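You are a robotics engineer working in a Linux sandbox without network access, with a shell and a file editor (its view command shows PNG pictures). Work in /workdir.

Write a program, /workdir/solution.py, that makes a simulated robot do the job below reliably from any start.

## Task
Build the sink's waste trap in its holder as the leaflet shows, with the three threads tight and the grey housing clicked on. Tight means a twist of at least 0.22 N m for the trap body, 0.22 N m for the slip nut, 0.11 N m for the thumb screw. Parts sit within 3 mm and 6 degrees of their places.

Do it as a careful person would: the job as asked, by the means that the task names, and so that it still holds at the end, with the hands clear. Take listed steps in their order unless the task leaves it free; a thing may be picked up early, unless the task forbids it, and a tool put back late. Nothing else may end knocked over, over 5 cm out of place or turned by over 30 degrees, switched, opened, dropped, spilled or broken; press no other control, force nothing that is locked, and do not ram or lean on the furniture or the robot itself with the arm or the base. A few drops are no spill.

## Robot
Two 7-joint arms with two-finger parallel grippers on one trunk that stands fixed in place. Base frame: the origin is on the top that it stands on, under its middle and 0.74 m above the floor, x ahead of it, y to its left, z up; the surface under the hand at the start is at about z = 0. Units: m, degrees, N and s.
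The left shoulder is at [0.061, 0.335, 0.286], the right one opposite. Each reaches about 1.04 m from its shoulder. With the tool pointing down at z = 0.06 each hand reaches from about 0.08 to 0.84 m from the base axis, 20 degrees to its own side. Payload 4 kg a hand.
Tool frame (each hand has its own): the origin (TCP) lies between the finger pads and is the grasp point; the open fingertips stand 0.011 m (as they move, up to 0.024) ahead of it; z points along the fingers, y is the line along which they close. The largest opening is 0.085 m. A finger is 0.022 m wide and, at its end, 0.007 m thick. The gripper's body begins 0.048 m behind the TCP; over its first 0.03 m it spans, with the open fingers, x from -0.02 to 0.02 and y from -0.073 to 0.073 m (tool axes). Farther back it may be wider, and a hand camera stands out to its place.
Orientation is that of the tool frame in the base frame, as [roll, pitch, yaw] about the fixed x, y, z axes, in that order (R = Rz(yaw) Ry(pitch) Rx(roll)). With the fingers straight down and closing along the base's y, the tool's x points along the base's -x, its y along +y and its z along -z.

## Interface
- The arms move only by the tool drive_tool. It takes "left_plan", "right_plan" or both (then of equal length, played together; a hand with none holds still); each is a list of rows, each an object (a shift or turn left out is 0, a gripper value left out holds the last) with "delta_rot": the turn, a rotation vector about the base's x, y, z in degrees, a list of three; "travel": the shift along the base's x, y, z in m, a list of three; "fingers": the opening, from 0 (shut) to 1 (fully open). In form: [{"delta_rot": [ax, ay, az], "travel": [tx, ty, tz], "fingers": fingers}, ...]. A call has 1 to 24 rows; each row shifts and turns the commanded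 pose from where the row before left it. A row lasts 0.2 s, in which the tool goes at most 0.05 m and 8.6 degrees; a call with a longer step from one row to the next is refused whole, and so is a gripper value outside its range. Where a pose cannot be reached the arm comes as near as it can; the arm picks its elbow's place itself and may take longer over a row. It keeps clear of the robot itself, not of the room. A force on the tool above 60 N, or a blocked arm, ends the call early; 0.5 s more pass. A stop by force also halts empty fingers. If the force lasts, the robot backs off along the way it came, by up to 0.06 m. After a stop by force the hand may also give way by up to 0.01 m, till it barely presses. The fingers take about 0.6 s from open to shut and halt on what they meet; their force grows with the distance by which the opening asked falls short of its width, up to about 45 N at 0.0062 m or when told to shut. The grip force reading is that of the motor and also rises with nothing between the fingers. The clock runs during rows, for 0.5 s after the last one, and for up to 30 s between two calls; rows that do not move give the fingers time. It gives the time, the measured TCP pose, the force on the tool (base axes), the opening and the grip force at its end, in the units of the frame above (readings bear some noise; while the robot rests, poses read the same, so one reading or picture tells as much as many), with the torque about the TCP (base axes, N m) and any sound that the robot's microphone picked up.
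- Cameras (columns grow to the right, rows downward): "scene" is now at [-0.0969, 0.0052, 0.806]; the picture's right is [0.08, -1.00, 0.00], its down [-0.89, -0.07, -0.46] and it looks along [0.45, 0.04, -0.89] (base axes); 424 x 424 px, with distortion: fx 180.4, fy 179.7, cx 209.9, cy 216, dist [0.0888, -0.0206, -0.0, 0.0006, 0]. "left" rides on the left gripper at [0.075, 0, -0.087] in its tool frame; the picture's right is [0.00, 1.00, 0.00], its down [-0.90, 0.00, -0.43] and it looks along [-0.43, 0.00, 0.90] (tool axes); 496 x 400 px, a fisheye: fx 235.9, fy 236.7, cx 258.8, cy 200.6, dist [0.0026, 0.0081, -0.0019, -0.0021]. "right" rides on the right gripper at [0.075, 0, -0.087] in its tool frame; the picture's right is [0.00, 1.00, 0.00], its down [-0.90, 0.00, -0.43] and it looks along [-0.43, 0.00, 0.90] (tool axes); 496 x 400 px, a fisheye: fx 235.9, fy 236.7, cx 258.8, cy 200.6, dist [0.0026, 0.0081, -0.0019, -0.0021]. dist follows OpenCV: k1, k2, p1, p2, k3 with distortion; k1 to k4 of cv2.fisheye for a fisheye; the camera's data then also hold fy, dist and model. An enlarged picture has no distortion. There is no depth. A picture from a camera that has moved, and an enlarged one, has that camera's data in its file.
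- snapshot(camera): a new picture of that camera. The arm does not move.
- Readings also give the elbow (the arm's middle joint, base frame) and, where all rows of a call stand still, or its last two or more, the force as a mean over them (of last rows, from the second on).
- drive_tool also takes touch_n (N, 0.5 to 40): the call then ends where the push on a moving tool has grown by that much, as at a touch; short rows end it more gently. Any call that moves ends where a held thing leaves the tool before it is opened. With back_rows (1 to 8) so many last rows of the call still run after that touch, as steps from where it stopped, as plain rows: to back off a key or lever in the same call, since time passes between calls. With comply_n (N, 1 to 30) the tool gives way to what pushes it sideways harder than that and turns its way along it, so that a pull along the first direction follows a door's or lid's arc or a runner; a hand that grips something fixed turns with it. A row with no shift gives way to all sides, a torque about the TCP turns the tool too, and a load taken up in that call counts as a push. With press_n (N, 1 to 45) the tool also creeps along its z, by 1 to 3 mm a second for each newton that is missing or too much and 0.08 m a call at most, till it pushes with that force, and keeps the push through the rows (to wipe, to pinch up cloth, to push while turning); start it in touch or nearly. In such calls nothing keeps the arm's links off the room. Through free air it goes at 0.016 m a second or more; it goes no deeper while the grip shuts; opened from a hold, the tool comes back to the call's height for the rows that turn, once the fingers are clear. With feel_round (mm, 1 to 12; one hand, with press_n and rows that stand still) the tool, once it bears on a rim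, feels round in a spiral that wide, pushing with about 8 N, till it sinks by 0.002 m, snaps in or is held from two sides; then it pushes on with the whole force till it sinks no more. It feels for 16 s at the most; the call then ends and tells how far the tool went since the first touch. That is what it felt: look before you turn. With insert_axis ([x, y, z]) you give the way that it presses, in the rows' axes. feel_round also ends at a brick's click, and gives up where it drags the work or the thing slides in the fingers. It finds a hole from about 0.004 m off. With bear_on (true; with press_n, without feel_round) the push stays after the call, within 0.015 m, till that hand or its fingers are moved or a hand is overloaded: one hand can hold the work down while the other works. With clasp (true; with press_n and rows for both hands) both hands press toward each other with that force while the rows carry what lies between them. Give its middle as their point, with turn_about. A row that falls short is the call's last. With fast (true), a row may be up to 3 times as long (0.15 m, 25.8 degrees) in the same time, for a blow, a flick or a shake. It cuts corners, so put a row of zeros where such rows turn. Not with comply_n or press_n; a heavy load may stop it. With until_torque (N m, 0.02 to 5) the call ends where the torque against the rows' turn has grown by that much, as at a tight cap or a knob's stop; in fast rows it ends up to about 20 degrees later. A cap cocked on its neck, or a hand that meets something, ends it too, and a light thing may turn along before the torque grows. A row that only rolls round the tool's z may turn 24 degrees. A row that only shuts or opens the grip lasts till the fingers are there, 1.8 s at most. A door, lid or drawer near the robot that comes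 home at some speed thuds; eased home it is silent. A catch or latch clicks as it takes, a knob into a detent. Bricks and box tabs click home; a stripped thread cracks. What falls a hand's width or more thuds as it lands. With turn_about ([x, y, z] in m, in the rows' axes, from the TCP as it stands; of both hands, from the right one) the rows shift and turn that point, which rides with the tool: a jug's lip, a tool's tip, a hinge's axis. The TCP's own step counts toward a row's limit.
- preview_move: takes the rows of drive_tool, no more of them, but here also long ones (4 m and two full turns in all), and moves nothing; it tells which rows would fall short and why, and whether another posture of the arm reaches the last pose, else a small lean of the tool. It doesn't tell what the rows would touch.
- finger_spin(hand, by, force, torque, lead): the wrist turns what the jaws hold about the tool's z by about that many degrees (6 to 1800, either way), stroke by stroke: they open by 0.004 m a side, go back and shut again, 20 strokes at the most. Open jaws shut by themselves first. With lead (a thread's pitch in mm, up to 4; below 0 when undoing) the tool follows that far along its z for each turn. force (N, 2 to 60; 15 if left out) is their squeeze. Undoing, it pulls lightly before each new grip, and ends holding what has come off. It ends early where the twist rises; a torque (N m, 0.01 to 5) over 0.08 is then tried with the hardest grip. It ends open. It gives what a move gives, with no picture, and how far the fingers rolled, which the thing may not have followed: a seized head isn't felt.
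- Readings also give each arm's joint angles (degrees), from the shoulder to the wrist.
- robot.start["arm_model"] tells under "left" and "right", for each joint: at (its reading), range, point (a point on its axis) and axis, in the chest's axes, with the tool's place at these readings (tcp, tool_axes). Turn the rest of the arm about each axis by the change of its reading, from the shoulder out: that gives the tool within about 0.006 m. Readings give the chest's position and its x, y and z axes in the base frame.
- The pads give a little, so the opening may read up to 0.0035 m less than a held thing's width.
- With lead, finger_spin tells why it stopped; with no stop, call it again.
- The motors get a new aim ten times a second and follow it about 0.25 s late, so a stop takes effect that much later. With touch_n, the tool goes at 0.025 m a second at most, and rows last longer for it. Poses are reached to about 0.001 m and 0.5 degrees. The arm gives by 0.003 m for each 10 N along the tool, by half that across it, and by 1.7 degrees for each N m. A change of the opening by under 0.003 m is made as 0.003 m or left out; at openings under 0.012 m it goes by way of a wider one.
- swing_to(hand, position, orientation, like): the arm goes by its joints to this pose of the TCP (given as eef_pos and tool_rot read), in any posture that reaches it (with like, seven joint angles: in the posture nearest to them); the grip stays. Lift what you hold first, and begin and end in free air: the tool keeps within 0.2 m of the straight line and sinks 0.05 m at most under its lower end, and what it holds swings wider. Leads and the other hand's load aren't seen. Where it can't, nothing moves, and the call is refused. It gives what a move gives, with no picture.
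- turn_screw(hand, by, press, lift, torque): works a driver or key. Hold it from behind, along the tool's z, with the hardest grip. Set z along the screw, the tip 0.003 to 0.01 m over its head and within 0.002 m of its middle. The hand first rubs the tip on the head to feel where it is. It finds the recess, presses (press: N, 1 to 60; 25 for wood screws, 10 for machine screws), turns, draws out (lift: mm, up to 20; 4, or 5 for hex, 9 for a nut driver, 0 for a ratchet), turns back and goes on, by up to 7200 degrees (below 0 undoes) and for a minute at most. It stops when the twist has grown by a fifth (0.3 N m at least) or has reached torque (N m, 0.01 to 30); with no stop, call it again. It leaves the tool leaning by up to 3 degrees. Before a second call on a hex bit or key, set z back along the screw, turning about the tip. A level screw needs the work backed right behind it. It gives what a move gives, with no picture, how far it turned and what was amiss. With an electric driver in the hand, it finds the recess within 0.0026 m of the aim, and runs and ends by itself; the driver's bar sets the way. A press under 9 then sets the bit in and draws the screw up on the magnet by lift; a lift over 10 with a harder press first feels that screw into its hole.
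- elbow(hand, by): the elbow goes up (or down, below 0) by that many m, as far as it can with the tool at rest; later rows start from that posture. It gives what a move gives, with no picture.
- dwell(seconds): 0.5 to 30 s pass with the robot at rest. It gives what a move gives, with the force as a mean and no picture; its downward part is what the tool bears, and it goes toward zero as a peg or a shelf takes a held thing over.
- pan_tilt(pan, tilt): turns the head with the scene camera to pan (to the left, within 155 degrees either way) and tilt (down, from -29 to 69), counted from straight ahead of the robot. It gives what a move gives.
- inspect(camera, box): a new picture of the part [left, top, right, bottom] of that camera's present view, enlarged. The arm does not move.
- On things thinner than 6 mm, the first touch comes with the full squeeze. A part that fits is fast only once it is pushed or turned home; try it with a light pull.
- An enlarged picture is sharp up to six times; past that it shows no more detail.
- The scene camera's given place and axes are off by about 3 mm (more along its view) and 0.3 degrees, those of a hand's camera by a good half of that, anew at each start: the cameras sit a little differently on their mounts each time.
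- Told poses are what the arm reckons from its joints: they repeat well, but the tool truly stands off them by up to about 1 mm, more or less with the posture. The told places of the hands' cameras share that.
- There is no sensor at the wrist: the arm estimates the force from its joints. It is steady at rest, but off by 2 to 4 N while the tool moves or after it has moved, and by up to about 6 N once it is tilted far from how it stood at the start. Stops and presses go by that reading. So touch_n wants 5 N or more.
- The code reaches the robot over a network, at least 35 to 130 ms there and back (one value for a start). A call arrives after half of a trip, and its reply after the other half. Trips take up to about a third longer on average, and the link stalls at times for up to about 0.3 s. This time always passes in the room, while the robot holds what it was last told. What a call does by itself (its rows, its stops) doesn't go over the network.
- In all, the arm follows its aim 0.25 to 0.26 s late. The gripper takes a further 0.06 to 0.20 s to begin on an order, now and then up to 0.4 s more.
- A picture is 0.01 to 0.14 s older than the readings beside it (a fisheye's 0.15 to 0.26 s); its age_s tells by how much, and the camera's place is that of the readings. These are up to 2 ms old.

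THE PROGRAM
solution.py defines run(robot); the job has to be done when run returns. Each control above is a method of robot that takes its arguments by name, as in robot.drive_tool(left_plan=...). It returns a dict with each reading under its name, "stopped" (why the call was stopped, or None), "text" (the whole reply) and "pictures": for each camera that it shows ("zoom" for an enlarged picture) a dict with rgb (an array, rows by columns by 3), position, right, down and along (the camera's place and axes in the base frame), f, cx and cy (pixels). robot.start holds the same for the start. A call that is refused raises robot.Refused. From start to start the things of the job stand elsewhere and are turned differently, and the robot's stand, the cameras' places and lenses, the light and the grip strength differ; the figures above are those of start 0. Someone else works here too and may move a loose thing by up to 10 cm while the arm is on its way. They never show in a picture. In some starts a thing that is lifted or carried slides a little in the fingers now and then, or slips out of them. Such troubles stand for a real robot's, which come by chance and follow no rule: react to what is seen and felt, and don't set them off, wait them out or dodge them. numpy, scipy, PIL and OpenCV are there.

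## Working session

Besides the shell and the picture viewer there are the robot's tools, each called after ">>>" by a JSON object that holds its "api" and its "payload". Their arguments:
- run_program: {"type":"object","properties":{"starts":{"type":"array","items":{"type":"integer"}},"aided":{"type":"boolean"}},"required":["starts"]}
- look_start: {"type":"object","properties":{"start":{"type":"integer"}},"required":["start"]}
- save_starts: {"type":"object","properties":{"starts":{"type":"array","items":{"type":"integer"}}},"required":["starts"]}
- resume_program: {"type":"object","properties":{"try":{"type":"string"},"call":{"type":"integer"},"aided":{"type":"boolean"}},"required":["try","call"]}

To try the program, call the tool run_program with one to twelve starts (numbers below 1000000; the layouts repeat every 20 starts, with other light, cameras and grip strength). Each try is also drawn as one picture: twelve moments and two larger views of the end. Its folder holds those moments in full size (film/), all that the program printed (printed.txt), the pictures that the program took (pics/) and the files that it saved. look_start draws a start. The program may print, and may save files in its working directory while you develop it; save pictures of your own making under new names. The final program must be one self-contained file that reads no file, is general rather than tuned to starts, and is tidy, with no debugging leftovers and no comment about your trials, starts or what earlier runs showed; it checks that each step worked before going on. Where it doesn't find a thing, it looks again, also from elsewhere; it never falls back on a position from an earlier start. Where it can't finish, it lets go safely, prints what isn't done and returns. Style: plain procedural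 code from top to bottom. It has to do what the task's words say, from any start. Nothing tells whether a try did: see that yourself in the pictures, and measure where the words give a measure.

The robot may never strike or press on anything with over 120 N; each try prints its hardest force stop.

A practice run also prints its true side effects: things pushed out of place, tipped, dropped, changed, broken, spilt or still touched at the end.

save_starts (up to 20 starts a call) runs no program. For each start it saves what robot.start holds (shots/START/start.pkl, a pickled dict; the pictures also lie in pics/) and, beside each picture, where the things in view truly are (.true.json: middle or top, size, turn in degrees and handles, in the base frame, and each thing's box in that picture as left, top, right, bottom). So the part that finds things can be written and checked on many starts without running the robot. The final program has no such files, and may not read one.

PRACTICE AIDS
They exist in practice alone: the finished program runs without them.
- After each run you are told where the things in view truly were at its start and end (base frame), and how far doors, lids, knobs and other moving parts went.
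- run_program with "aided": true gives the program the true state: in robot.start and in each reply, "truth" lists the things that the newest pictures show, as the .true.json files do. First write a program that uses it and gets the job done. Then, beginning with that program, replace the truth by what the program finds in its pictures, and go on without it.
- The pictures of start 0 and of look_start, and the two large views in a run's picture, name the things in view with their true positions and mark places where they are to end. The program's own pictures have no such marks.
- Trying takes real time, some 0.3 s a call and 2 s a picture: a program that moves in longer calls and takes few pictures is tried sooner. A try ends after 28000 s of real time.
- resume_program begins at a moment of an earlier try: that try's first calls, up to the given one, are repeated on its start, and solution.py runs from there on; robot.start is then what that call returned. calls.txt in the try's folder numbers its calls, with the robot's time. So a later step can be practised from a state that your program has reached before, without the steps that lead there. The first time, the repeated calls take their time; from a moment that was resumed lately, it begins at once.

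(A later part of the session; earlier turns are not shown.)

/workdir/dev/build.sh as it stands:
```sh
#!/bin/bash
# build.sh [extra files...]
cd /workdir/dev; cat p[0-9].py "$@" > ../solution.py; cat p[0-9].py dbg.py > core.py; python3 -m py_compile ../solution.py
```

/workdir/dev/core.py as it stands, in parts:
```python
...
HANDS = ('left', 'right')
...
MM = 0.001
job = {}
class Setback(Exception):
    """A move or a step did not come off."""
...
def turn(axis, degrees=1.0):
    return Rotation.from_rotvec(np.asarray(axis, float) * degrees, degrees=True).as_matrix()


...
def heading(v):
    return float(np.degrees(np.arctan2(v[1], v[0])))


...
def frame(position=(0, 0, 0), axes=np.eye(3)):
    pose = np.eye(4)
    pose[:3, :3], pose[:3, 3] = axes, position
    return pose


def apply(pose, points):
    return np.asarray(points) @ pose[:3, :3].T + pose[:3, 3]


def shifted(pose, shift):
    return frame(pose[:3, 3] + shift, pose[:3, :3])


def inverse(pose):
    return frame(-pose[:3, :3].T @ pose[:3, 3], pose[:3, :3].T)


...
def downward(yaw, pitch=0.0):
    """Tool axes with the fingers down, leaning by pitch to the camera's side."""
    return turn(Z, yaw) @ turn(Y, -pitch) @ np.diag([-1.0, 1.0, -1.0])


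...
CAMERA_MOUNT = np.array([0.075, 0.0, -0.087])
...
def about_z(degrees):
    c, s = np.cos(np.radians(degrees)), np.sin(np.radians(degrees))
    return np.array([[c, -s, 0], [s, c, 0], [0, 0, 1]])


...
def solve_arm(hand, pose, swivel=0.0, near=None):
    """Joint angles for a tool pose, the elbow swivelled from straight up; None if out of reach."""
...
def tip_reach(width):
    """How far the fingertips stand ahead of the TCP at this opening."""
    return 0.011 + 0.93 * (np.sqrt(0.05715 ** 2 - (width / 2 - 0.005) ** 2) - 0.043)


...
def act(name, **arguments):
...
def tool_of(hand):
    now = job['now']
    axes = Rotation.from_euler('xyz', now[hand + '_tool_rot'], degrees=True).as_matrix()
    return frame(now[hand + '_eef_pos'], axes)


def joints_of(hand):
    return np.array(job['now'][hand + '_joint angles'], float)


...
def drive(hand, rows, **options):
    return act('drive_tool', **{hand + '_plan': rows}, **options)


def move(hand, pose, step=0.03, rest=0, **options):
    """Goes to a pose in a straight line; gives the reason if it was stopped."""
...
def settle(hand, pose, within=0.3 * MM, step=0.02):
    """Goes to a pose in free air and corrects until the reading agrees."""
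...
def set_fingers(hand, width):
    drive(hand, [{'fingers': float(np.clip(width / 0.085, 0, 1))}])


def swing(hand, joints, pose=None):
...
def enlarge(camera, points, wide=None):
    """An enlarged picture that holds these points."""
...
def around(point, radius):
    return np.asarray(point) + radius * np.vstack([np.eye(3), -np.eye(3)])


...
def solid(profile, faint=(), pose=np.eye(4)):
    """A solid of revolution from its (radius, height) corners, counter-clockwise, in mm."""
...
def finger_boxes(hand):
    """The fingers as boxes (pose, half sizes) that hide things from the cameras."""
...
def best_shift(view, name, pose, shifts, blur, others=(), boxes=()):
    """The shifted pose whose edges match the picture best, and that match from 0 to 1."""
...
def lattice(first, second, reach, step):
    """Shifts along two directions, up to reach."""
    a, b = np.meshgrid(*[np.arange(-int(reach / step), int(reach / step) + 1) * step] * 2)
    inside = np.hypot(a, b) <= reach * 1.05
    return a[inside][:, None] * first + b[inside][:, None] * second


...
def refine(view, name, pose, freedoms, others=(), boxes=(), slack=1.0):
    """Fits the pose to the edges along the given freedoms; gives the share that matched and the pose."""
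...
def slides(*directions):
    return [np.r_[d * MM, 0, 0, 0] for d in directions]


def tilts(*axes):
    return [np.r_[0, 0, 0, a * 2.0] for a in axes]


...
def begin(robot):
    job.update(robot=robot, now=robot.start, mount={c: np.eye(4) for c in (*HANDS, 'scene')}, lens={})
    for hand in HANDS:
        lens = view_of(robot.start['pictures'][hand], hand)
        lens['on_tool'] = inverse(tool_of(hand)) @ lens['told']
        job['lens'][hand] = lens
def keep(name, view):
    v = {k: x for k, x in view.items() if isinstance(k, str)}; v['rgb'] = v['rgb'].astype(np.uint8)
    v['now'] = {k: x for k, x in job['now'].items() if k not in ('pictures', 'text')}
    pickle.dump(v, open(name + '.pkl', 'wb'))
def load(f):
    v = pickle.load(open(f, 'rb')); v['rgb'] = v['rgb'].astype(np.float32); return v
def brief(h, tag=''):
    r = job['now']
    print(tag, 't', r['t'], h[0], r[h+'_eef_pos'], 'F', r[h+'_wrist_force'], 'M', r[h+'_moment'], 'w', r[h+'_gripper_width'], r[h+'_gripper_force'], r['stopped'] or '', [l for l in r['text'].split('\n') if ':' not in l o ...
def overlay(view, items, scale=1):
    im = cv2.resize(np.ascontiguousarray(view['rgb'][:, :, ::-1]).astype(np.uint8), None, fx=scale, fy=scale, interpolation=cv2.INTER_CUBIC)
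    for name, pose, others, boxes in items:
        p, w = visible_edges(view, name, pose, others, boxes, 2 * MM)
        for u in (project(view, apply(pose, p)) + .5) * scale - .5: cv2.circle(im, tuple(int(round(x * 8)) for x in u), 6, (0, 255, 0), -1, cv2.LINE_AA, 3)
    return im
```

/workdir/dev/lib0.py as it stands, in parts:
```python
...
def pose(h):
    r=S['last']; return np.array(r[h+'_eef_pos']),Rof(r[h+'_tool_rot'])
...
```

```bash
cd /workdir && cat dev/p2.py dev/p3.py dev/dbg.py
```

```text
# ---------------------------------------------------------------- pictures

def view_of(picture, camera):
    """A picture with its camera's pose, corrected by what is known of the mount."""
    told = frame(picture['position'], np.array([picture[k] for k in ('right', 'down', 'along')], float).T)
    told[:3, :3] = Rotation.from_matrix(told[:3, :3]).as_matrix()
    return {'told': told, 'pose': told @ job['mount'][camera], 'camera': camera,
            'f': np.array([picture['f'], picture.get('fy', picture['f'])], float),
            'middle': np.array([picture['cx'], picture['cy']], float),
            'model': picture.get('model'), 'dist': picture.get('dist'),
            'rgb': np.asarray(picture['rgb'], np.float32)}


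def project(view, points):
    local = (points - view['pose'][:3, 3]) @ view['pose'][:3, :3]
    flat, depth, k = local[..., :2], local[..., 2:], view['dist']
    if view['model'] == 'fisheye':
        spread = np.linalg.norm(flat, axis=-1, keepdims=True) + 1e-12
        a = np.arctan2(spread, depth)
        flat = flat / spread * a * (1 + k[0] * a ** 2 + k[1] * a ** 4 + k[2] * a ** 6 + k[3] * a ** 8)
    else:
        flat = flat / np.maximum(depth, 1e-3)
        if k is not None:
            r2 = np.minimum((flat ** 2).sum(-1, keepdims=True), 3.0)
            flat = flat * (1 + k[0] * r2 + k[1] * r2 ** 2)
    return view['middle'] + view['f'] * flat


def in_picture(view, pixels, margin=2):
    height, width = view['rgb'].shape[:2]
    return ((pixels >= margin) & (pixels < (width - 1 - margin, height - 1 - margin))).all(-1)


def sample(image, pixels):
    flat = pixels.reshape(-1, 2).astype(np.float32)
    padded = np.resize(flat, (len(flat) // 1000 + 1, 1000, 2))
    values = cv2.remap(image, padded, None, cv2.INTER_LINEAR, borderMode=cv2.BORDER_REPLICATE)
    return values.reshape(-1, *image.shape[2:])[:len(flat)].reshape(*pixels.shape[:-1], *image.shape[2:])


def pixels_per_mm(view, point):
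    return view['f'][0] * MM / max(0.02, (point - view['pose'][:3, 3]) @ view['pose'][:3, 2])


def enlarge(camera, points, wide=None):
    """An enlarged picture that holds these points."""
    if wide is None:
        wide = job['lens'][camera]
        wide = dict(wide, pose=tool_of(camera) @ wide['on_tool'] @ job['mount'][camera])
    pixels = project(wide, np.asarray(points))
    size = np.array(wide['rgb'].shape[1::-1])
    half = min(max(np.ptp(pixels, axis=0).max() / 2, size[0] / 12), size.min() / 2 - 1)
    middle = np.clip((pixels.min(0) + pixels.max(0)) / 2, half, size - 1 - half)
    box = [int(round(v)) for v in (*(middle - half), *(middle + half))]
    return view_of(act('inspect', camera=camera, box=box)['pictures']['zoom'], camera)


def around(point, radius):
    return np.asarray(point) + radius * np.vstack([np.eye(3), -np.eye(3)])


# ---------------------------------------------------------------- edges of the parts

def solid(profile, faint=(), pose=np.eye(4)):
    """A solid of revolution from its (radius, height) corners, counter-clockwise, in mm."""
    corners = np.array(profile, float)
    cells = np.zeros((int(corners[:, 1].max() * 5) + 4, int(corners[:, 0].max() * 5) + 4), np.uint8)
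    cv2.fillPoly(cells, [np.round(corners * 5).astype(np.int32)], 1, offset=(0, 1))
    cells = cv2.erode(cells, cv2.getStructuringElement(cv2.MORPH_CROSS, (5, 5)))
    rims = [c * MM for i, c in enumerate(corners) if i not in faint and c[0] > 0]
    return {'corners': corners * MM, 'cells': cells.astype(bool), 'rims': rims, 'pose': pose}


def within_solid(body, points):
    column = (np.hypot(points[..., 0], points[..., 1]) * 5000 + 0.5).astype(int)
    row = (points[..., 2] * 5000 + 1.5).astype(int)
    rows, columns = body['cells'].shape
    return body['cells'][np.clip(row, 0, rows - 1), np.minimum(column, columns - 1)]


def ring_points(radius, height, count):
    a = np.arange(count) * 2 * np.pi / count
    return (np.c_[radius * np.cos(a), radius * np.sin(a), np.full(count, height)],
            np.c_[-np.sin(a), np.cos(a), np.zeros(count)])


def line_points(a, b, spacing):
    count = int(norm(b - a) / spacing) + 1
    share = (np.arange(count)[:, None] + 0.5) / count
    return a + share * (b - a), np.tile(unit(b - a), (count, 1))


def solid_edges(body, eye, spacing):
    """Points and directions along a solid's rims and along its outline as seen from eye."""
    edges = [ring_points(r, z, int(2 * np.pi * r / spacing) + 6) for r, z in body['rims']]
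    for (r0, z0), (r1, z1) in zip(body['corners'], np.roll(body['corners'], -1, 0)):
        if z1 - z0 < 2 * MM or min(r0, r1) == 0:
            continue
        cosine = (r0 + (r0 - r1) / (z1 - z0) * (z0 - eye[2])) / (norm(eye[:2]) + 1e-9)
        if abs(cosine) < 0.95:
            for side in (-1, 1):
                out = about_z(heading(eye) + side * np.degrees(np.arccos(cosine)))[:, 0]
                edges.append(line_points(r0 * out + z0 * Z, r1 * out + z1 * Z, spacing / 1.5))
    return edges


def finger_boxes(hand):
    """The fingers as boxes (pose, half sizes) that hide things from the cameras."""
    tool, half = tool_of(hand), width_of(hand) / 2
    tip = tip_reach(2 * half)
    boxes = [((0, s * (half + 0.0075), tip - 0.02), (0.012, 0.008, 0.021)) for s in (-1, 1)]
    boxes += [((0, s * (half + 0.014), tip - 0.06), (0.02, 0.017, 0.024)) for s in (-1, 1)]
    boxes += [((0, 0, -0.07), (0.024, 0.05, 0.022))]
    return [(tool @ frame(middle), np.array(size)) for middle, size in boxes]


def unhidden(points, eye, things, boxes):
    """Which points can be seen from eye past these (name, pose) things and boxes."""
    seen = np.ones(len(points), bool)
    steps = np.r_[0.6:6:0.6, 6:110:1.5] * MM
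    rays = points[:, None] + unit(eye - points)[:, None] * steps[:, None]
    for name, pose in things:
        for body in SOLIDS[name]:
            seen &= ~within_solid(body, apply(inverse(pose @ body['pose']), rays)).any(1)
    for pose, size in boxes:
        start, end = apply(inverse(pose), points), apply(inverse(pose), eye)
        way = end - start + 1e-9
        near, far = (-size - start) / way, (size - start) / way
        enter, leave = np.minimum(near, far).max(1), np.maximum(near, far).min(1)
        seen &= ~((enter < leave) & (leave > 0) & (enter < 1))
    return seen


def visible_edges(view, name, pose, others=(), boxes=(), spacing=1.5 * MM):
    """The part's edges that the view shows, as points and directions in the part's frame."""
    eye = view['pose'][:3, 3]
    points, ways = [], []
    for body in SOLIDS[name]:
        for p, w in solid_edges(body, apply(inverse(pose @ body['pose']), eye), spacing):
            points.append(apply(body['pose'], p))
            ways.append(w @ body['pose'][:3, :3].T)
    for a, b in STRAIGHT_EDGES.get(name, ()):
        p, w = line_points(a, b, spacing)
        points.append(p)
        ways.append(w)
    points, ways = np.vstack(points), np.vstack(ways)
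    world = apply(pose, points)
    seen = in_picture(view, project(view, world))
    seen[seen] = unhidden(world[seen], eye, [(name, pose), *others], boxes)
    return points[seen], ways[seen]


def edge_normals(view, pose, points, ways):
    pixels = project(view, apply(pose, points))
    along = unit(project(view, apply(pose, points + 0.1 * MM * ways)) - pixels)
    return pixels, np.c_[-along[:, 1], along[:, 0]]


def gradients(view, blur):
    """Products of the picture's colour gradients, in units of their usual size."""
    blur = round(max(blur, 0.8) * 3) / 3
    if blur not in view:
        image = cv2.GaussianBlur(np.sqrt(view['rgb'] + 8), (0, 0), blur)
        gx, gy = cv2.Scharr(image, cv2.CV_32F, 1, 0), cv2.Scharr(image, cv2.CV_32F, 0, 1)
        products = np.dstack([(gx * gx).sum(2), (gx * gy).sum(2), (gy * gy).sum(2)])
        usual = np.percentile(products[::3, ::3, 0] + products[::3, ::3, 2], 40)
        view[blur] = products / np.float32(usual + (0.35 / blur) ** 2)
    return view[blur]


def edge_strength(products, pixels, normals):
    """How much more the picture changes across the given edges than along them."""
    xx, xy, yy = np.moveaxis(sample(products, pixels), -1, 0)
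    nx, ny = normals[..., 0], normals[..., 1]
    across = np.maximum(xx * nx * nx + 2 * xy * nx * ny + yy * ny * ny, 0)
    return np.maximum(np.sqrt(across) - 1.5 * np.sqrt(np.maximum(xx + yy - across, 0)), 0)


def best_shift(view, name, pose, shifts, blur, others=(), boxes=()):
    """The shifted pose whose edges match the picture best, and that match from 0 to 1."""
    points, ways = visible_edges(view, name, pose, others, boxes, 3 * MM)
    if len(points) < 12:
        return 0.0, pose
    normals = edge_normals(view, pose, points, ways)[1]
    products = gradients(view, blur * pixels_per_mm(view, pose[:3, 3]))
    pixels = project(view, apply(pose, points) + shifts[:, None])
    strength = edge_strength(products, pixels, normals) * in_picture(view, pixels)
    scores = (strength / (strength + 5)).mean(1)
    return float(scores.max()), shifted(pose, shifts[scores.argmax()])


def lattice(first, second, reach, step):
    """Shifts along two directions, up to reach."""
    a, b = np.meshgrid(*[np.arange(-int(reach / step), int(reach / step) + 1) * step] * 2)
    inside = np.hypot(a, b) <= reach * 1.05
    return a[inside][:, None] * first + b[inside][:, None] * second


def edge_peaks(view, pixels, normals, span, scale):
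    """Along each normal, the offsets in pixels at which the picture has an edge, with weights."""
    offsets = np.arange(-span, span + 0.1, 0.5)
    along = np.c_[normals[:, 1], -normals[:, 0]]
    products = gradients(view, 0.12 * scale)
    lines = pixels[:, None] + offsets[:, None] * normals[:, None]
    strength = np.mean([edge_strength(products, lines + s * scale * along[:, None], normals[:, None])
                        for s in (-0.4, 0, 0.4)], 0) * in_picture(view, lines)
    before, here, after = strength[:, :-2], strength[:, 1:-1], strength[:, 2:]
    peak = (here > before) & (here >= after) & (here > 1.2)
    exact = offsets[1:-1] + 0.25 * (after - before) / np.maximum(2 * here - before - after, 1e-6)
    weights = peak * here ** 2 / (here ** 2 + 25)
    best = np.argsort(-weights, axis=1)[:, :8]
    return np.take_along_axis(exact * peak, best, 1), np.take_along_axis(weights, best, 1)


def nudged(pose, change, pivot):
    """A pose shifted by change[:3] and turned by change[3:] about pivot."""
    axes = turn(change[3:])
    return frame(pivot + axes @ (pose[:3, 3] - pivot) + change[:3], axes @ pose[:3, :3])


def solve_edges(rates, offsets, weights, widths, stiffness):
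    """The change of the unknowns that lays the edges on the peaks, from wide to narrow."""
    change = np.zeros(rates.shape[1])
    for width in np.repeat(widths, 6, 0):
        miss = offsets - (rates @ change)[:, None]
        share = weights * np.exp(-0.5 * (miss / width[..., None]) ** 2)
        total = share.sum(1) + 1e-9
        trust = total / (total + 0.1) / width ** 2
        aim = (share * offsets).sum(1) / total
        change = np.linalg.solve(rates.T @ (rates * trust[:, None]) + stiffness, rates.T @ (trust * aim))
    return change, total / (total + 0.1)


def refine(view, name, pose, freedoms, others=(), boxes=(), slack=1.0):
    """Fits the pose to the edges along the given freedoms; gives the share that matched and the pose."""
    quality = 0.0
    for width in (slack, slack / 2.5, 0.25):
        points, ways = visible_edges(view, name, pose, others, boxes)
        if len(points) < 20:
            return 0.0, pose
        pivot = apply(pose, points.mean(0) * Z)
        scale = pixels_per_mm(view, pivot)
        pixels, normals = edge_normals(view, pose, points, ways)
        rates = np.array([((project(view, apply(nudged(pose, 0.1 * f, pivot), points)) - pixels)
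                           * normals).sum(1) * 10 for f in freedoms]).T
        offsets, weights = edge_peaks(view, pixels, normals, max(3.0, (2.5 * width + 0.5) * scale), scale)
        widths = np.maximum(np.geomspace(width, max(width / 2.5, 0.18), 4) * scale, 0.6)
        change, matched = solve_edges(rates, offsets, weights, widths, 0.5 * np.eye(len(freedoms)))
        pose, quality = nudged(pose, change @ np.array(freedoms), pivot), float(matched.mean())
    return quality, pose


def slides(*directions):
    return [np.r_[d * MM, 0, 0, 0] for d in directions]


def tilts(*axes):
    return [np.r_[0, 0, 0, a * 2.0] for a in axes]


# ---------------------------------------------------------------- the parts

def polygon_edges(corners):
    corners = np.array(corners, float) * MM
    return list(zip(corners, np.roll(corners, -1, 0)))


OUTLET = frame([0, 0, 0.0375], turn(Y, 90))
SOLIDS = {
    'holder': [solid([(22, 12), (30, 12), (30, 23), (22, 23)], faint=(0, 1, 3))],
    'cup': [solid([(0, 0), (19, 0), (19, 11.5), (23.5, 11.5), (27, 17), (28, 24), (28, 46), (24.5, 46),
                   (24.6, 61), (23.7, 62), (22.2, 62), (21.4, 61.2), (21.4, 16), (0, 16)],
                  faint=(1, 2, 3, 4, 5, 12))],
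    'seal': [solid([(25.9, 0), (27.2, 0), (28.2, 1.1), (28.2, 2.5), (27.2, 3.6), (25.9, 3.6), (24.9, 2.5),
                    (24.9, 1.1)], faint=(0, 1, 4, 5))],
    'tube': [solid([(13, 0), (15.7, 0), (15.7, 60), (13, 60)])],
    'body': [solid([(25, 0), (28.3, 0), (28.3, 55), (20, 62), (20, 82), (16.3, 82), (16.3, 58), (25, 52)],
                   faint=(6, 7)),
             solid([(12.5, 27), (15.3, 27), (15.3, 61), (12.5, 61)], faint=(0, 1), pose=OUTLET)],
    'pipe': [solid([(12.8, 0), (15.8, 0), (15.8, 79), (15.8, 95), (15, 96), (13.6, 96), (12.8, 95)])],
    'washer': [solid([(16.2, 0), (19.6, 0), (19.6, 6), (16.2, 6)])],
    'nut': [solid([(20.3, 0), (24.7, 0), (24.6, 22.5), (23.1, 24), (17.2, 24), (16.3, 23.2), (16.3, 20.5),
                   (20.3, 20.5)], faint=(7,))],
    'housing': [solid([(16, 0), (20, 0), (20, 20), (28.5, 34), (28.5, 43), (22.8, 43), (22.8, 46), (20, 46),
                       (16, 25)], faint=(2, 8)),
                solid([(3, 22), (6.3, 22), (6.3, 36), (3, 36)], faint=(0, 1))],
    'gasket': [solid([(23.2, 0), (28.6, 0), (28.6, 4.5), (23.2, 4.5)])],
    'strainer': [solid([(3.5, 0), (17, 0), (19.5, 9), (29.2, 9), (29.2, 11), (19.2, 12), (15, 2), (3.5, 2)],
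                       faint=(0, 2))],
    'screw': [solid([(0, 0), (2.8, 0), (2.8, 16), (6.3, 16), (6.3, 26), (10, 28.5), (10, 40), (9, 41), (0, 41)])],
}
STRAIGHT_EDGES = {
    'holder': polygon_edges([about_z(30 + 60 * k) @ [21.4, 0, 23] for k in range(6)]),
}


import pickle
np.set_printoptions(precision=4, suppress=True, linewidth=170)
def begin(robot):
    job.update(robot=robot, now=robot.start, mount={c: np.eye(4) for c in (*HANDS, 'scene')}, lens={})
    for hand in HANDS:
        lens = view_of(robot.start['pictures'][hand], hand)
        lens['on_tool'] = inverse(tool_of(hand)) @ lens['told']
        job['lens'][hand] = lens
def keep(name, view):
    v = {k: x for k, x in view.items() if isinstance(k, str)}; v['rgb'] = v['rgb'].astype(np.uint8)
    v['now'] = {k: x for k, x in job['now'].items() if k not in ('pictures', 'text')}
    pickle.dump(v, open(name + '.pkl', 'wb'))
def load(f):
    v = pickle.load(open(f, 'rb')); v['rgb'] = v['rgb'].astype(np.float32); return v
def brief(h, tag=''):
    r = job['now']
    print(tag, 't', r['t'], h[0], r[h+'_eef_pos'], 'F', r[h+'_wrist_force'], 'M', r[h+'_moment'], 'w', r[h+'_gripper_width'], r[h+'_gripper_force'], r['stopped'] or '', [l for l in r['text'].split('\n') if ':' not in l or not l.startswith(('t:','left','right','chest','head'))])
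def overlay(view, items, scale=1):
    im = cv2.resize(np.ascontiguousarray(view['rgb'][:, :, ::-1]).astype(np.uint8), None, fx=scale, fy=scale, interpolation=cv2.INTER_CUBIC)
    for name, pose, others, boxes in items:
        p, w = visible_edges(view, name, pose, others, boxes, 2 * MM)
        for u in (project(view, apply(pose, p)) + .5) * scale - .5: cv2.circle(im, tuple(int(round(x * 8)) for x in u), 6, (0, 255, 0), -1, cv2.LINE_AA, 3)
    return im
```

```bash
cd /workdir && cat dev/e7.py dev/c1.py && cat start0/pics/000_scene.true.json 2>/dev/null | head -50; ls start0/pics shots/0 shots/0/pics runs
```

```text
def go(hand,pose):
    q=solve_arm(hand,pose,near=joints_of(hand))
    if q is None: print('noik'); return False
    swing(hand,q,pose); drive(hand,[{}]*3); return True
def run(robot):
    begin(robot); T={t['name']:np.array(t['centre']) for t in robot.start['truth']}
    H=np.array([0.349,-0.0495,0.025])
    park={h:np.array([-75,10,0,95,0,75,0.]) for h in HANDS}
    for h in HANDS: swing(h,park[h]); print(joints_of(h),tool_of(h)[:3,3],forward(h,park[h])[2][:3,3])
    for h in HANDS:
        k=0
        for yaw,pitch,hh,dx in [(0,0,.14,0),(90,0,.14,0),(-90,0,.14,0),(180,0,.16,0),(0,0,.28,0),(180,0,.28,0),(0,0,.12,.075),(0,0,.22,.1),(0,25,.2,.15),(60*-SIDE[h],35,.2,.15),(0,-15,.2,0),(90,0,.2,.1),(-90,0,.2,.1)]:
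            R=downward(yaw,pitch); cam=H+[0,0,hh]-about_z(yaw)@[dx,0,0]
            p=cam-R@CAMERA_MOUNT
            if p[2]<0.1: p[2]=0.13
            if go(h,frame(p,R)): keep(f'cal_{h}_{k:02d}',enlarge(h,around(H,.038)))
            k+=1
        names=['inlet pipe','slip nut','waste housing','cup seal','pipe washer','waste gasket'] if h=='left' else ['trap cup','dip tube','waste strainer','trap body','thumb screw']
        for n in names:
            c=T[n]
            for k,(yaw,pitch,hh,dx) in enumerate([(0,0,.2,0),(0,0,.2,.12),(-60*SIDE[h],25,.2,.18)]):
                R=downward(yaw,pitch); cam=c+[0,0,hh+c[2]]-about_z(yaw)@[dx,0,0]
                if go(h,frame(cam-R@CAMERA_MOUNT,R)): keep(f'{n.split()[1]}_{k}',enlarge(h,around(c,.055 if n in('trap body','inlet pipe') else .04)))
        if h=='left':
            R=downward(-150,25); go(h,frame([.2,.2,.25],R)); keep('pole',view_of(act('snapshot',camera=h)['pictures'][h],h))
        swing(h,park[h])
from core import *
import glob, core
from scipy.optimize import least_squares
D='/workdir/runs/010_start0'
obs={}; ims=[]
for h in HANDS:
    obs[h]=[]
    for f in sorted(glob.glob(f'{D}/cal_{h}_*.pkl')):
        v=load(f); pose=frame([0.349,-0.0495,0],about_z(0))
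        s,pose=best_shift(v,'holder',pose,lattice(X,Y,8*MM,MM),0.8)
        q,pose=refine(v,'holder',pose,slides(X,Y,Z)+tilts(X,Y,Z))
        pts,ways=visible_edges(v,'holder',pose); top=pts[:,2]>0.0249; pts,ways=pts[top],ways[top]
        px,n=edge_normals(v,pose,pts,ways); sc=pixels_per_mm(v,pose[:3,3])
        off,w=edge_peaks(v,px,n,0.7*sc,sc); ok=w[:,0]>0.3
        obs[h].append((v,pts[ok],(px+n*off[:,:1])[ok],n[ok]))
        print(h,f[-6:-4],round(s,2),round(q,2),(pose[:3,3]*1000).round(2),round(heading(pose[:3,0]),2),ok.sum())
        ims.append(cv2.resize(overlay(v,[('holder',pose,(),())]),(260,260)))
def res(x,h,split=False):
    M=frame(x[:3]*MM,turn(x[3:6])); out=[]
    for v,pts,uv,n in obs[h]:
        v=dict(v,pose=v['told']@M,f=v['f']*(1+x[6]/100))
        r=np.hypot(pts[:,0],pts[:,1]); s=np.where(r>0.025,x[11]/30,x[12]/21.2)
        P=apply(frame(x[7:10]*MM,about_z(x[10])),np.c_[pts[:,:2]*s[:,None],pts[:,2]*0])
        out.append(((project(v,P)-uv)*n).sum(1)/pixels_per_mm(v,P[0]))
    return out if split else np.concatenate(out)
for h in HANDS:
  for fixf in (0,1):
    x0=np.array([0,0,0,0,0,0,0,349,-49.5,25,0,30,21.2])
    r=least_squares(lambda x:np.r_[res(x,h),x[6]*100*fixf],x0,loss='soft_l1',f_scale=0.1); print(h,r.x.round(2),[round(float(np.sqrt(np.mean(o**2))),2) for o in res(r.x,h,1)])
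  np.save(f'mount0_{h}.npy',frame(r.x[:3]*MM,turn(r.x[3:6])))
runs:
002_start1
003_start0
004_start0
005_start0
006_start3
007_start20
008_start20
009_start0
010_start0

shots/0:
pics
start.pkl

shots/0/pics:
000_left.json
000_left.png
000_left.true.json
000_right.json
000_right.png
000_right.true.json
000_scene.json
000_scene.png
000_scene.true.json

start0/pics:
000_left.json
000_left.png
000_right.json
000_right.png
000_scene.json
000_scene.png
```

View /workdir/start0/pics/000_scene.png

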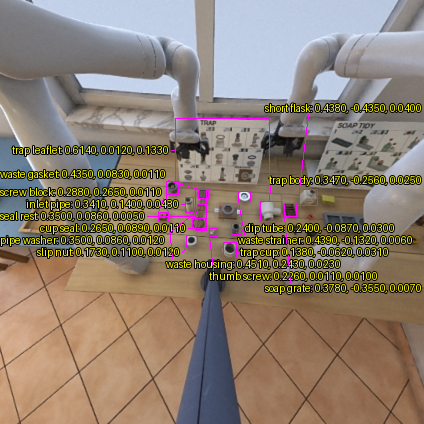

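```bash
cd /workdir && cat shots/0/pics/000_scene.true.json | python3 -c "
import json,sys
d=json.load(sys.stdin)
for t in (d if isinstance(d,list) else d.get('things',d)): print(t)
"; cat dev/mont.py; ls runs/010_start0 | head -70; ls /workdir/pics | head
```

```text
{'name': 'trap cup', 'centre': [0.138, -0.062, 0.031], 'size': [0.056, 0.056, 0.062], 'yaw': -163.0, 'tilt': 0, 'foot_top_z': [0.0, 0.062], 'box': [223, 242, 236, 257]}
{'name': 'cup seal', 'centre': [0.265, 0.089, 0.011], 'size': [0.056, 0.056, 0.004], 'yaw': -92.0, 'tilt': 0, 'foot_top_z': [0.009, 0.013], 'box': [192, 218, 205, 228]}
{'name': 'dip tube', 'centre': [0.24, -0.087, 0.03], 'size': [0.048, 0.048, 0.06], 'yaw': 105.0, 'tilt': 0, 'foot_top_z': [0.0, 0.06], 'box': [231, 223, 241, 234]}
{'name': 'inlet pipe', 'centre': [0.341, 0.14, 0.048], 'size': [0.031, 0.031, 0.096], 'yaw': -9.0, 'tilt': 0, 'foot_top_z': [0.0, 0.096], 'box': [185, 197, 193, 212]}
{'name': 'pipe washer', 'centre': [0.35, 0.086, 0.012], 'size': [0.039, 0.039, 0.006], 'yaw': -92.0, 'tilt': 0, 'foot_top_z': [0.009, 0.015], 'box': [197, 204, 205, 211]}
{'name': 'waste gasket', 'centre': [0.435, 0.083, 0.011], 'size': [0.057, 0.057, 0.004], 'yaw': -92.0, 'tilt': 0, 'foot_top_z': [0.009, 0.014], 'box': [198, 189, 208, 198]}
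{'name': 'waste strainer', 'centre': [0.439, -0.132, 0.006], 'size': [0.058, 0.058, 0.012], 'yaw': 93.0, 'tilt': 0, 'foot_top_z': [0.0, 0.012], 'box': [238, 191, 250, 201]}
{'name': 'trap body', 'centre': [0.347, -0.256, 0.025], 'size': [0.089, 0.056, 0.082], 'yaw': -86.0, 'tilt': 90, 'foot_top_z': [-0.012, 0.062], 'box': [260, 201, 281, 221]}
{'name': 'slip nut', 'centre': [0.173, 0.11, 0.012], 'size': [0.049, 0.049, 0.024], 'yaw': 148.0, 'tilt': 0, 'foot_top_z': [0.0, 0.024], 'box': [186, 235, 197, 247]}
{'name': 'waste housing', 'centre': [0.451, 0.243, 0.023], 'size': [0.057, 0.057, 0.046], 'yaw': -177.0, 'tilt': 0, 'foot_top_z': [0.0, 0.046], 'box': [166, 181, 178, 194]}
{'name': 'thumb screw', 'centre': [0.226, 0.011, 0.01], 'size': [0.02, 0.02, 0.041], 'yaw': -39.0, 'tilt': 90, 'foot_top_z': [0.0, 0.02], 'box': [209, 228, 217, 236]}
{'name': 'trap leaflet', 'centre': [0.614, 0.012, 0.133], 'size': [0.42, 0.193, 0.265], 'yaw': -88.0, 'tilt': 0, 'foot_top_z': [0.0, 0.265], 'box': [175, 118, 269, 185]}
{'name': 'seal rest', 'centre': [0.35, 0.086, 0.005], 'size': [0.022, 0.235, 0.009], 'yaw': -92.0, 'tilt': 0, 'foot_top_z': [0.0, 0.009], 'box': [195, 189, 206, 230]}
{'name': 'soap grate', 'centre': [0.378, -0.355, 0.007], 'size': [0.042, 0.064, 0.014], 'yaw': -86.0, 'tilt': 0, 'foot_top_z': [0.0, 0.014], 'box': [284, 203, 296, 216]}
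{'name': 'short flask', 'centre': [0.438, -0.435, 0.04], 'size': [0.052, 0.052, 0.08], 'yaw': -90.0, 'tilt': 0, 'foot_top_z': [0.0, 0.08], 'box': [299, 189, 317, 205]}
{'name': 'screw block', 'centre': [0.288, 0.265, 0.011], 'size': [0.036, 0.036, 0.022], 'yaw': -90.0, 'tilt': 0, 'foot_top_z': [0.0, 0.022], 'box': [158, 212, 168, 221]}
import sys,cv2,numpy as np
# mont.py out cols size files...
out,cols,sz=sys.argv[1],int(sys.argv[2]),int(sys.argv[3]); ims=[]
for f in sys.argv[4:]:
    im=cv2.imread(f); h,w=im.shape[:2]; s=sz/max(h,w); im=cv2.resize(im,(int(w*s),int(h*s)),interpolation=cv2.INTER_AREA if s<1 else cv2.INTER_CUBIC)
    cv2.putText(im,'/'.join(f.split('/')[-2:])[-28:-4],(2,12),0,0.42,(0,255,255),1); ims.append(im)
H=max(i.shape[0] for i in ims);W=max(i.shape[1] for i in ims)
rows=-(-len(ims)//cols); M=np.zeros((rows*H,cols*W,3),np.uint8)
for k,i in enumerate(ims): M[k//cols*H:k//cols*H+i.shape[0],k%cols*W:k%cols*W+i.shape[1]]=i
cv2.imwrite(out,M)
body_1.pkl
body_2.pkl
cal_left_00.pkl
cal_left_01.pkl
cal_left_02.pkl
cal_left_03.pkl
cal_left_04.pkl
cal_left_05.pkl
cal_left_06.pkl
cal_left_07.pkl
cal_left_08.pkl
cal_left_09.pkl
cal_left_10.pkl
cal_left_11.pkl
cal_left_12.pkl
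cal_right_00.pkl
cal_right_01.pkl
cal_right_02.pkl
cal_right_03.pkl
cal_right_04.pkl
cal_right_05.pkl
cal_right_06.pkl
cal_right_07.pkl
cal_right_08.pkl
cal_right_10.pkl
cal_right_11.pkl
cal_right_12.pkl
calls.txt
cup_0.pkl
cup_1.pkl
film
film.png
gasket_0.pkl
gasket_1.pkl
gasket_2.pkl
housing_1.pkl
housing_2.pkl
nut_0.pkl
nut_1.pkl
pics
pipe_0.pkl
pipe_1.pkl
pipe_2.pkl
pole.pkl
printed.txt
screw_0.pkl
screw_1.pkl
seal_0.pkl
seal_1.pkl
solution.py
strainer_0.pkl
strainer_1.pkl
strainer_2.pkl
tube_0.pkl
tube_1.pkl
washer_0.pkl
washer_1.pkl
leaf.png
m1.png
m2.png
```

```bash
cd /workdir/dev && python3 - <<'E'
from core import *
import glob
D='/workdir/runs/010_start0'
ims=[]
for n in ['cup_1','cup_2','tube_2','body_0','body_2','pipe_2','nut_2','housing_2','strainer_2','screw_0','screw_2','pole']:
    try: v=load(f'{D}/{n}.pkl')
    except Exception as e: print(n,e); continue
    ims.append(cv2.resize(v['rgb'][:,:,::-1].astype(np.uint8),(400,400)))
while len(ims)%4: ims.append(ims[0]*0)
cv2.imwrite('/tmp/m.png',np.vstack([np.hstack(ims[i:i+4]) for i in range(0,len(ims),4)]))
E
```

```text
cup_2 [Errno 2] No such file or directory: '/workdir/runs/010_start0/cup_2.pkl'
tube_2 [Errno 2] No such file or directory: '/workdir/runs/010_start0/tube_2.pkl'
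body_0 [Errno 2] No such file or directory: '/workdir/runs/010_start0/body_0.pkl'
nut_2 [Errno 2] No such file or directory: '/workdir/runs/010_start0/nut_2.pkl'
screw_2 [Errno 2] No such file or directory: '/workdir/runs/010_start0/screw_2.pkl'
```

View /tmp/m.png

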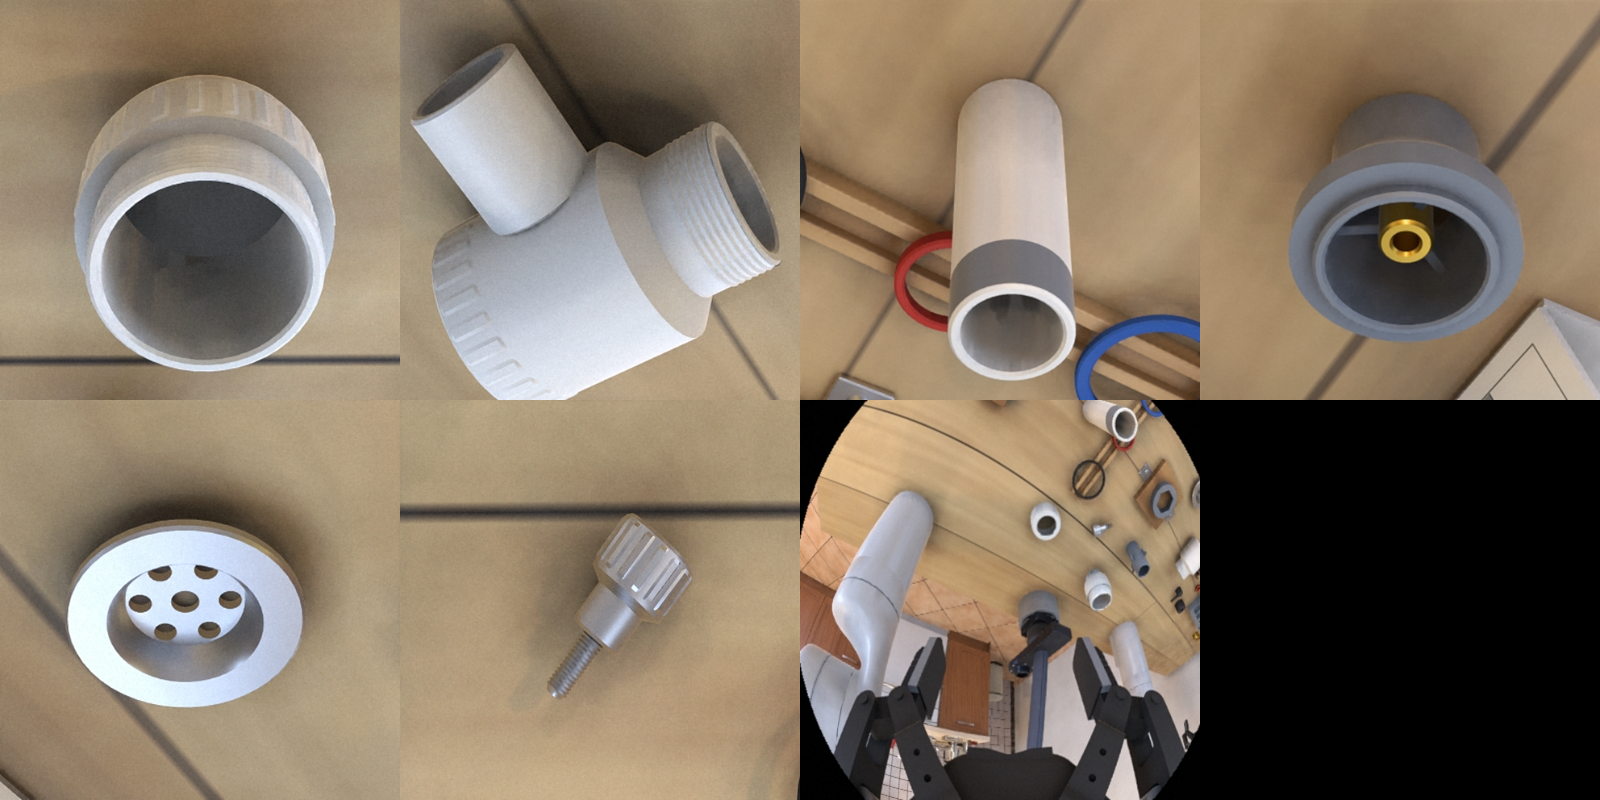

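```bash
cd /workdir/dev && cat > p3.py <<'E'

# ---------------------------------------------------------------- the parts

def polygon_edges(corners):
    corners = np.array(corners, float) * MM
    return list(zip(corners, np.roll(corners, -1, 0)))


OUTLET = frame([0, 0, 0.0375], turn(Y, 90))
SOLIDS = {
    'holder': [solid([(22, 12), (30, 12), (30, 23), (22, 23)], faint=(0, 1, 3))],
    'block': [solid([(3.5, 0), (17, 0), (17, 22), (3.5, 22)], faint=(0, 1, 2))],
    'cup': [solid([(0, 0), (18, 0), (18, 11.5), (23.5, 11.5), (27, 17), (28.3, 24), (28.4, 45.1), (24.5, 45.3),
                   (24.8, 60.5), (23.7, 62), (22.1, 62), (21.4, 61.1), (21.4, 16.7), (0, 16.7)],
                  faint=(1, 2, 3, 4, 5, 12))],
    'seal': [solid([(25.8, 0), (27.7, 0), (28.55, 1.1), (28.5, 2.8), (27.7, 3.9), (25.8, 3.9), (24.9, 2.8),
                    (25, 0.8)], faint=(0, 1, 4, 5))],
    'tube': [solid([(12.9, 0), (15.9, 0), (15.95, 59.2), (15.2, 60), (13.7, 60), (12.9, 59.2)])],
    'body': [solid([(25.4, 0), (28.2, 0.6), (28.4, 55), (20, 62), (20.2, 81.9), (16.4, 82), (16.4, 58), (25, 52)],
                   faint=(6, 7)),
             solid([(12.5, 27), (15.5, 27), (15.5, 61), (12.5, 61)], faint=(0, 1), pose=OUTLET)],
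    'pipe': [solid([(12.9, 0), (16.05, 0.8), (16.05, 78), (16.05, 95), (15.2, 96), (13.7, 96), (12.9, 95.2)])],
    'washer': [solid([(16.45, 0.7), (20.05, 1), (19.95, 5.2), (19.2, 6.1), (17.2, 6.1), (16.3, 5.2)],
                     faint=(3, 4))],
    'nut': [solid([(20.6, 0.3), (25.1, 1.2), (24.9, 21.7), (23.15, 24.2), (17.2, 24.2), (16.35, 23.2),
                   (16.4, 20.3), (20.4, 20.3)], faint=(7,))],
    'housing': [solid([(16.6, 0), (19.75, 0.3), (19.8, 20.4), (28.9, 34.5), (28.9, 42.4), (23, 42.5), (22.9, 45),
                       (22.1, 46), (20.6, 46), (19.8, 45.1), (19.8, 34), (12.7, 21)], faint=(2, 10, 11)),
                solid([(3.3, 22), (6.95, 22), (6.95, 35.5), (6.2, 36.5), (4.1, 36.5), (3.3, 35.5)],
                      faint=(0, 1))],
    'gasket': [solid([(23.45, 0.6), (29.05, 0.9), (28.95, 3.7), (28.2, 4.6), (24.15, 4.6), (23.3, 3.7)],
                     faint=(3, 4))],
    'strainer': [solid([(3.5, 0), (17.5, 0), (19.5, 9), (29.35, 9), (29.4, 11.3), (28.65, 12.1), (19.2, 12.1),
                        (15, 3), (3.5, 3)], faint=(0, 2))],
    'screw': [solid([(0, 0), (2, 0), (3, 1.3), (2.9, 16), (6.5, 16.5), (6.4, 26), (10, 27.8), (10.1, 40.1),
                     (9.15, 41), (0, 41)])],
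}
STRAIGHT_EDGES = {
    'holder': polygon_edges([about_z(30 + 60 * k) @ [21.4, 0, 23] for k in range(6)]),
    'block': polygon_edges([(-18, -18, 22), (18, -18, 22), (18, 18, 22), (-18, 18, 22)]),
    'cup': polygon_edges([about_z(30 + 60 * k) @ [20.8, 0, 0] for k in range(6)]),
}
E
cat > ex.py <<'E'

# ---- experiment helpers (start 0)
PARK = np.array([-75, 10, 0, 95, 0, 75, 0.])
M0 = {'left': np.array(%s), 'right': np.array(%s)}
TN = {'cup':'trap cup','seal':'cup seal','tube':'dip tube','pipe':'inlet pipe','washer':'pipe washer','gasket':'waste gasket','strainer':'waste strainer','body':'trap body','nut':'slip nut','housing':'waste housing','screw':'thumb screw','block':'screw block'}
T0 = {'cup':(.138,-.062,0),'seal':(.265,.089,.009),'tube':(.24,-.087,0),'pipe':(.341,.14,0),'washer':(.35,.086,.009),'gasket':(.435,.083,.009),'strainer':(.439,-.132,0),'nut':(.173,.11,0),'housing':(.451,.243,0),'block':(.288,.265,0),'holder':(.3487,-.05,0)}
LENS = %s
def begin0(robot):
    job.update(robot=robot, now=robot.start, mount={'scene': np.eye(4), **M0}, lens={})
    if 'left_joint angles' not in robot.start: act('dwell', seconds=0.5)
    for h in HANDS:
        job['lens'][h] = {k: (np.array(v) if isinstance(v, list) else v) for k, v in LENS[h].items()}
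        job['lens'][h]['rgb'] = np.zeros((400, 496, 3))
def go(hand, pose):
    q = solve_arm(hand, pose, near=joints_of(hand))
    if q is None:
        for sw in (20, -20, 40, -40):
            q = solve_arm(hand, pose, sw, near=joints_of(hand))
            if q is not None: break
    if q is None: raise Setback(f'no ik {pose[:3,3]}')
    swing(hand, q, pose); drive(hand, [{}] * 3)
def up(hand, z):
    p = tool_of(hand); p[2, 3] = z; move(hand, p, 0.04)
def show(tag, pose):
    print(tag, (pose[:3, 3] * 1000).round(2), 'axis', pose[:3, 2].round(3), 'yaw', round(heading(pose[:3, 0]), 1))
def save(tag, view, items=()):
    keep(tag, view); cv2.imwrite(tag + '.png', overlay(view, items))
def truth(*names):
    for t in job['now'].get('truth') or []:
        if t['name'] in [TN[n] for n in names]: print('   TRUE', t['name'], t['centre'], t['yaw'], t['tilt'], t['foot_top_z'])
def height_of(name): return SOLIDS[name][0]['corners'][:, 1].max()
def look(hand, name, pose, yaw=0, hh=0.15, tag=None, others=(), dx=0, free=None):
    R = downward(yaw); top = apply(pose, [0, 0, height_of(name)]); cam = top + [0, 0, hh] - about_z(yaw) @ [dx, 0, 0]
    go(hand, frame(cam - R @ CAMERA_MOUNT, R))
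    v = enlarge(hand, around(top, 0.04)); b = finger_boxes(hand)
    s, p = best_shift(v, name, pose, lattice(X, Y, 8 * MM, MM), 0.8, others, b)
    q, p = refine(v, name, p, free or slides(X, Y), others, b)
    show(f'look {name} {s:.2f} {q:.2f}', p); truth(name); save(tag or name + '_look', v, [(name, p, others, b)])
    return p
def held_fit(hand, name, guess, tag, extra=()):
    tool = tool_of(hand); p = tool @ guess; b = finger_boxes(hand)
    v = enlarge(hand, np.vstack([around(p[:3, 3], 0.034), around(apply(p, [0, 0, height_of(name)]), 0.034)] + [around(apply(e, [0, 0, height_of(n)]), 0.032) for n, e in extra]))
    q, p = refine(v, name, p, slides(X, Y, Z) + tilts(X, Y), (), b, 1.5)
    show(f'held {name} {q:.2f} in tool', inverse(tool) @ p); show('   world', p); truth(name)
    items = [(name, p, (), b)]; out = []
    for n, e in extra:
        q2, e2 = refine(v, n, e, slides(X, Y), [(name, p)], b, 1.5); show(f'   target {n} {q2:.2f}', e2); items.append((n, e2, [(name, p)], b)); out.append(e2)
    save(tag, v, items)
    return inverse(tool) @ p, out
def pick(hand, name, pose, yaw, ztip, d, opening=None):
    w = opening or min(0.085, d + 0.025)
    set_fingers(hand, w)
    g = frame(pose[:3, 3] + [0, 0, ztip + tip_reach(d)], downward(yaw))
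    go(hand, shifted(g, [0, 0, 0.09])); settle(hand, g); set_fingers(hand, d - 0.008); brief(hand, 'grip ' + name)
    rel = inverse(tool_of(hand)) @ pose
    return rel
E
python3 - <<'E'
import pickle, numpy as np
from core import *
import core
s=pickle.load(open('/workdir/shots/0/start.pkl','rb'))
class R: start=s
begin(R)
L={h:{k:(v.tolist() if isinstance(v,np.ndarray) else v) for k,v in job['lens'][h].items() if k not in('rgb',)} for h in HANDS}
t=open('ex.py').read()
t=t%(np.load('mount0_left.npy').round(7).tolist(),np.load('mount0_right.npy').round(7).tolist(),repr(L))
open('ex.py','w').write(t)
E
cat > e8.py <<'E'
def run(robot):
    begin0(robot)
    for h in HANDS: swing(h, PARK)
    h = 'right'
    H = look(h, 'holder', frame(T0['holder']), free=slides(X, Y) + tilts(Z))
    c = look(h, 'cup', frame(T0['cup']), yaw=180 - 45)
    for k, (yaw, pitch, dist, el) in enumerate([(180, 30, 0.2, 40), (180, 45, 0.2, 28)]):
        R = downward(yaw - 20, pitch); aim = c[:3, 3] + [0, 0, 0.005]
        cam = aim + dist * (about_z(yaw - 20) @ [-np.cos(np.radians(el)), 0, np.sin(np.radians(el))])
        p = frame(cam - R @ CAMERA_MOUNT, R); print(p[:3, 3])
        p[2, 3] = max(p[2, 3], 0.11)
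        try:
            go(h, p); save(f'hex{k}', enlarge(h, around(aim, 0.035)))
        except Setback as e: print(e)
    up(h, 0.2)
    rel = pick(h, 'cup', c, 90, 0.028, 0.056)
    up(h, 0.12)
    held_fit(h, 'cup', rel, 'cup_held')
E
./build.sh dbg.py ex.py e8.py
```

```text
(no output)
```

>>> {"api": "run_program", "payload": {"starts": [0], "aided": true}}

```text
start 0: the program crashed; ended at 25 s after 5 calls; force stops 0; side effects: none; picture: runs/011_start0/film.png
truly, at the start (base frame, m): trap cup middle [0.138, -0.062, 0.031], turned -163.0 degrees; cup seal middle [0.265, 0.089, 0.011], turned -92.0 degrees; dip tube middle [0.24, -0.087, 0.03], turned 105.0 degrees; inlet pipe middle [0.341, 0.14, 0.048], turned -9.0 degrees; pipe washer middle [0.35, 0.086, 0.012], turned -92.0 degrees; waste gasket middle [0.435, 0.083, 0.011], turned -92.0 degrees; waste strainer middle [0.439, -0.132, 0.006], turned 93.0 degrees; trap body middle [0.347, -0.256, 0.025], turned -86.0 degrees; slip nut middle [0.173, 0.11, 0.012], turned 148.0 degrees; waste housing middle [0.451, 0.243, 0.023], turned -177.0 degrees; thumb screw middle [0.226, 0.011, 0.01], turned -39.0 degrees; trap leaflet middle [0.614, 0.012, 0.133], turned -88.0 degrees; seal rest middle [0.35, 0.086, 0.005], turned -92.0 degrees; soap grate middle [0.378, -0.355, 0.007], turned -86.0 degrees; short flask middle [0.438, -0.435, 0.04], turned -90.0 degrees; screw block middle [0.288, 0.265, 0.011], turned -90.0 degrees
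truly, at the end (base frame, m): trap cup middle [0.138, -0.062, 0.031], turned -163.0 degrees; cup seal middle [0.265, 0.089, 0.011], turned -92.0 degrees; dip tube middle [0.24, -0.087, 0.03], turned 105.0 degrees; inlet pipe middle [0.341, 0.14, 0.048], turned -9.0 degrees; pipe washer middle [0.35, 0.086, 0.012], turned -92.0 degrees; waste gasket middle [0.435, 0.083, 0.011], turned -92.0 degrees; waste strainer middle [0.439, -0.132, 0.006], turned 93.0 degrees; trap body middle [0.347, -0.256, 0.025], turned -86.0 degrees; slip nut middle [0.173, 0.11, 0.012], turned 148.0 degrees; waste housing middle [0.451, 0.243, 0.023], turned -177.0 degrees; thumb screw middle [0.226, 0.011, 0.01], turned -39.0 degrees; seal rest middle [0.35, 0.086, 0.005], turned -92.0 degrees; trap leaflet middle [0.614, 0.012, 0.133], turned -88.0 degrees; soap grate middle [0.378, -0.355, 0.007], turned -86.0 degrees; bamboo tray middle [0.308, 0.75, 0.018], turned -90.0 degrees; black pump head middle [0.265, -0.36, 0.009], turned -90.0 degrees
look holder 0.69 0.86 [349.17 -49.36   0.  ] axis [0. 0. 1.] yaw 0.2
Traceback (most recent call last):
  File "solution.py", line 688, in run
    H = look(h, 'holder', frame(T0['holder']), free=slides(X, Y) + tilts(Z))
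  File "solution.py", line 665, in look
    show(f'look {name} {s:.2f} {q:.2f}', p); truth(name); save(tag or name + '_look', v, [(name, p, others, b)])
                                             ~~~~~^^^^^^
  File "solution.py", line 657, in truth
    if t['name'] in [TN[n] for n in names]: print('   TRUE', t['name'], t['centre'], t['yaw'], t['tilt'], t['foot_top_z'])
                     ~~^^^
KeyError: 'holder'
```

```bash
cd /workdir/dev && sed -i 's/\[TN\[n\] for n in names\]/[TN.get(n) for n in names]/' ex.py && ./build.sh dbg.py ex.py e8.py
```

```text
(no output)
```

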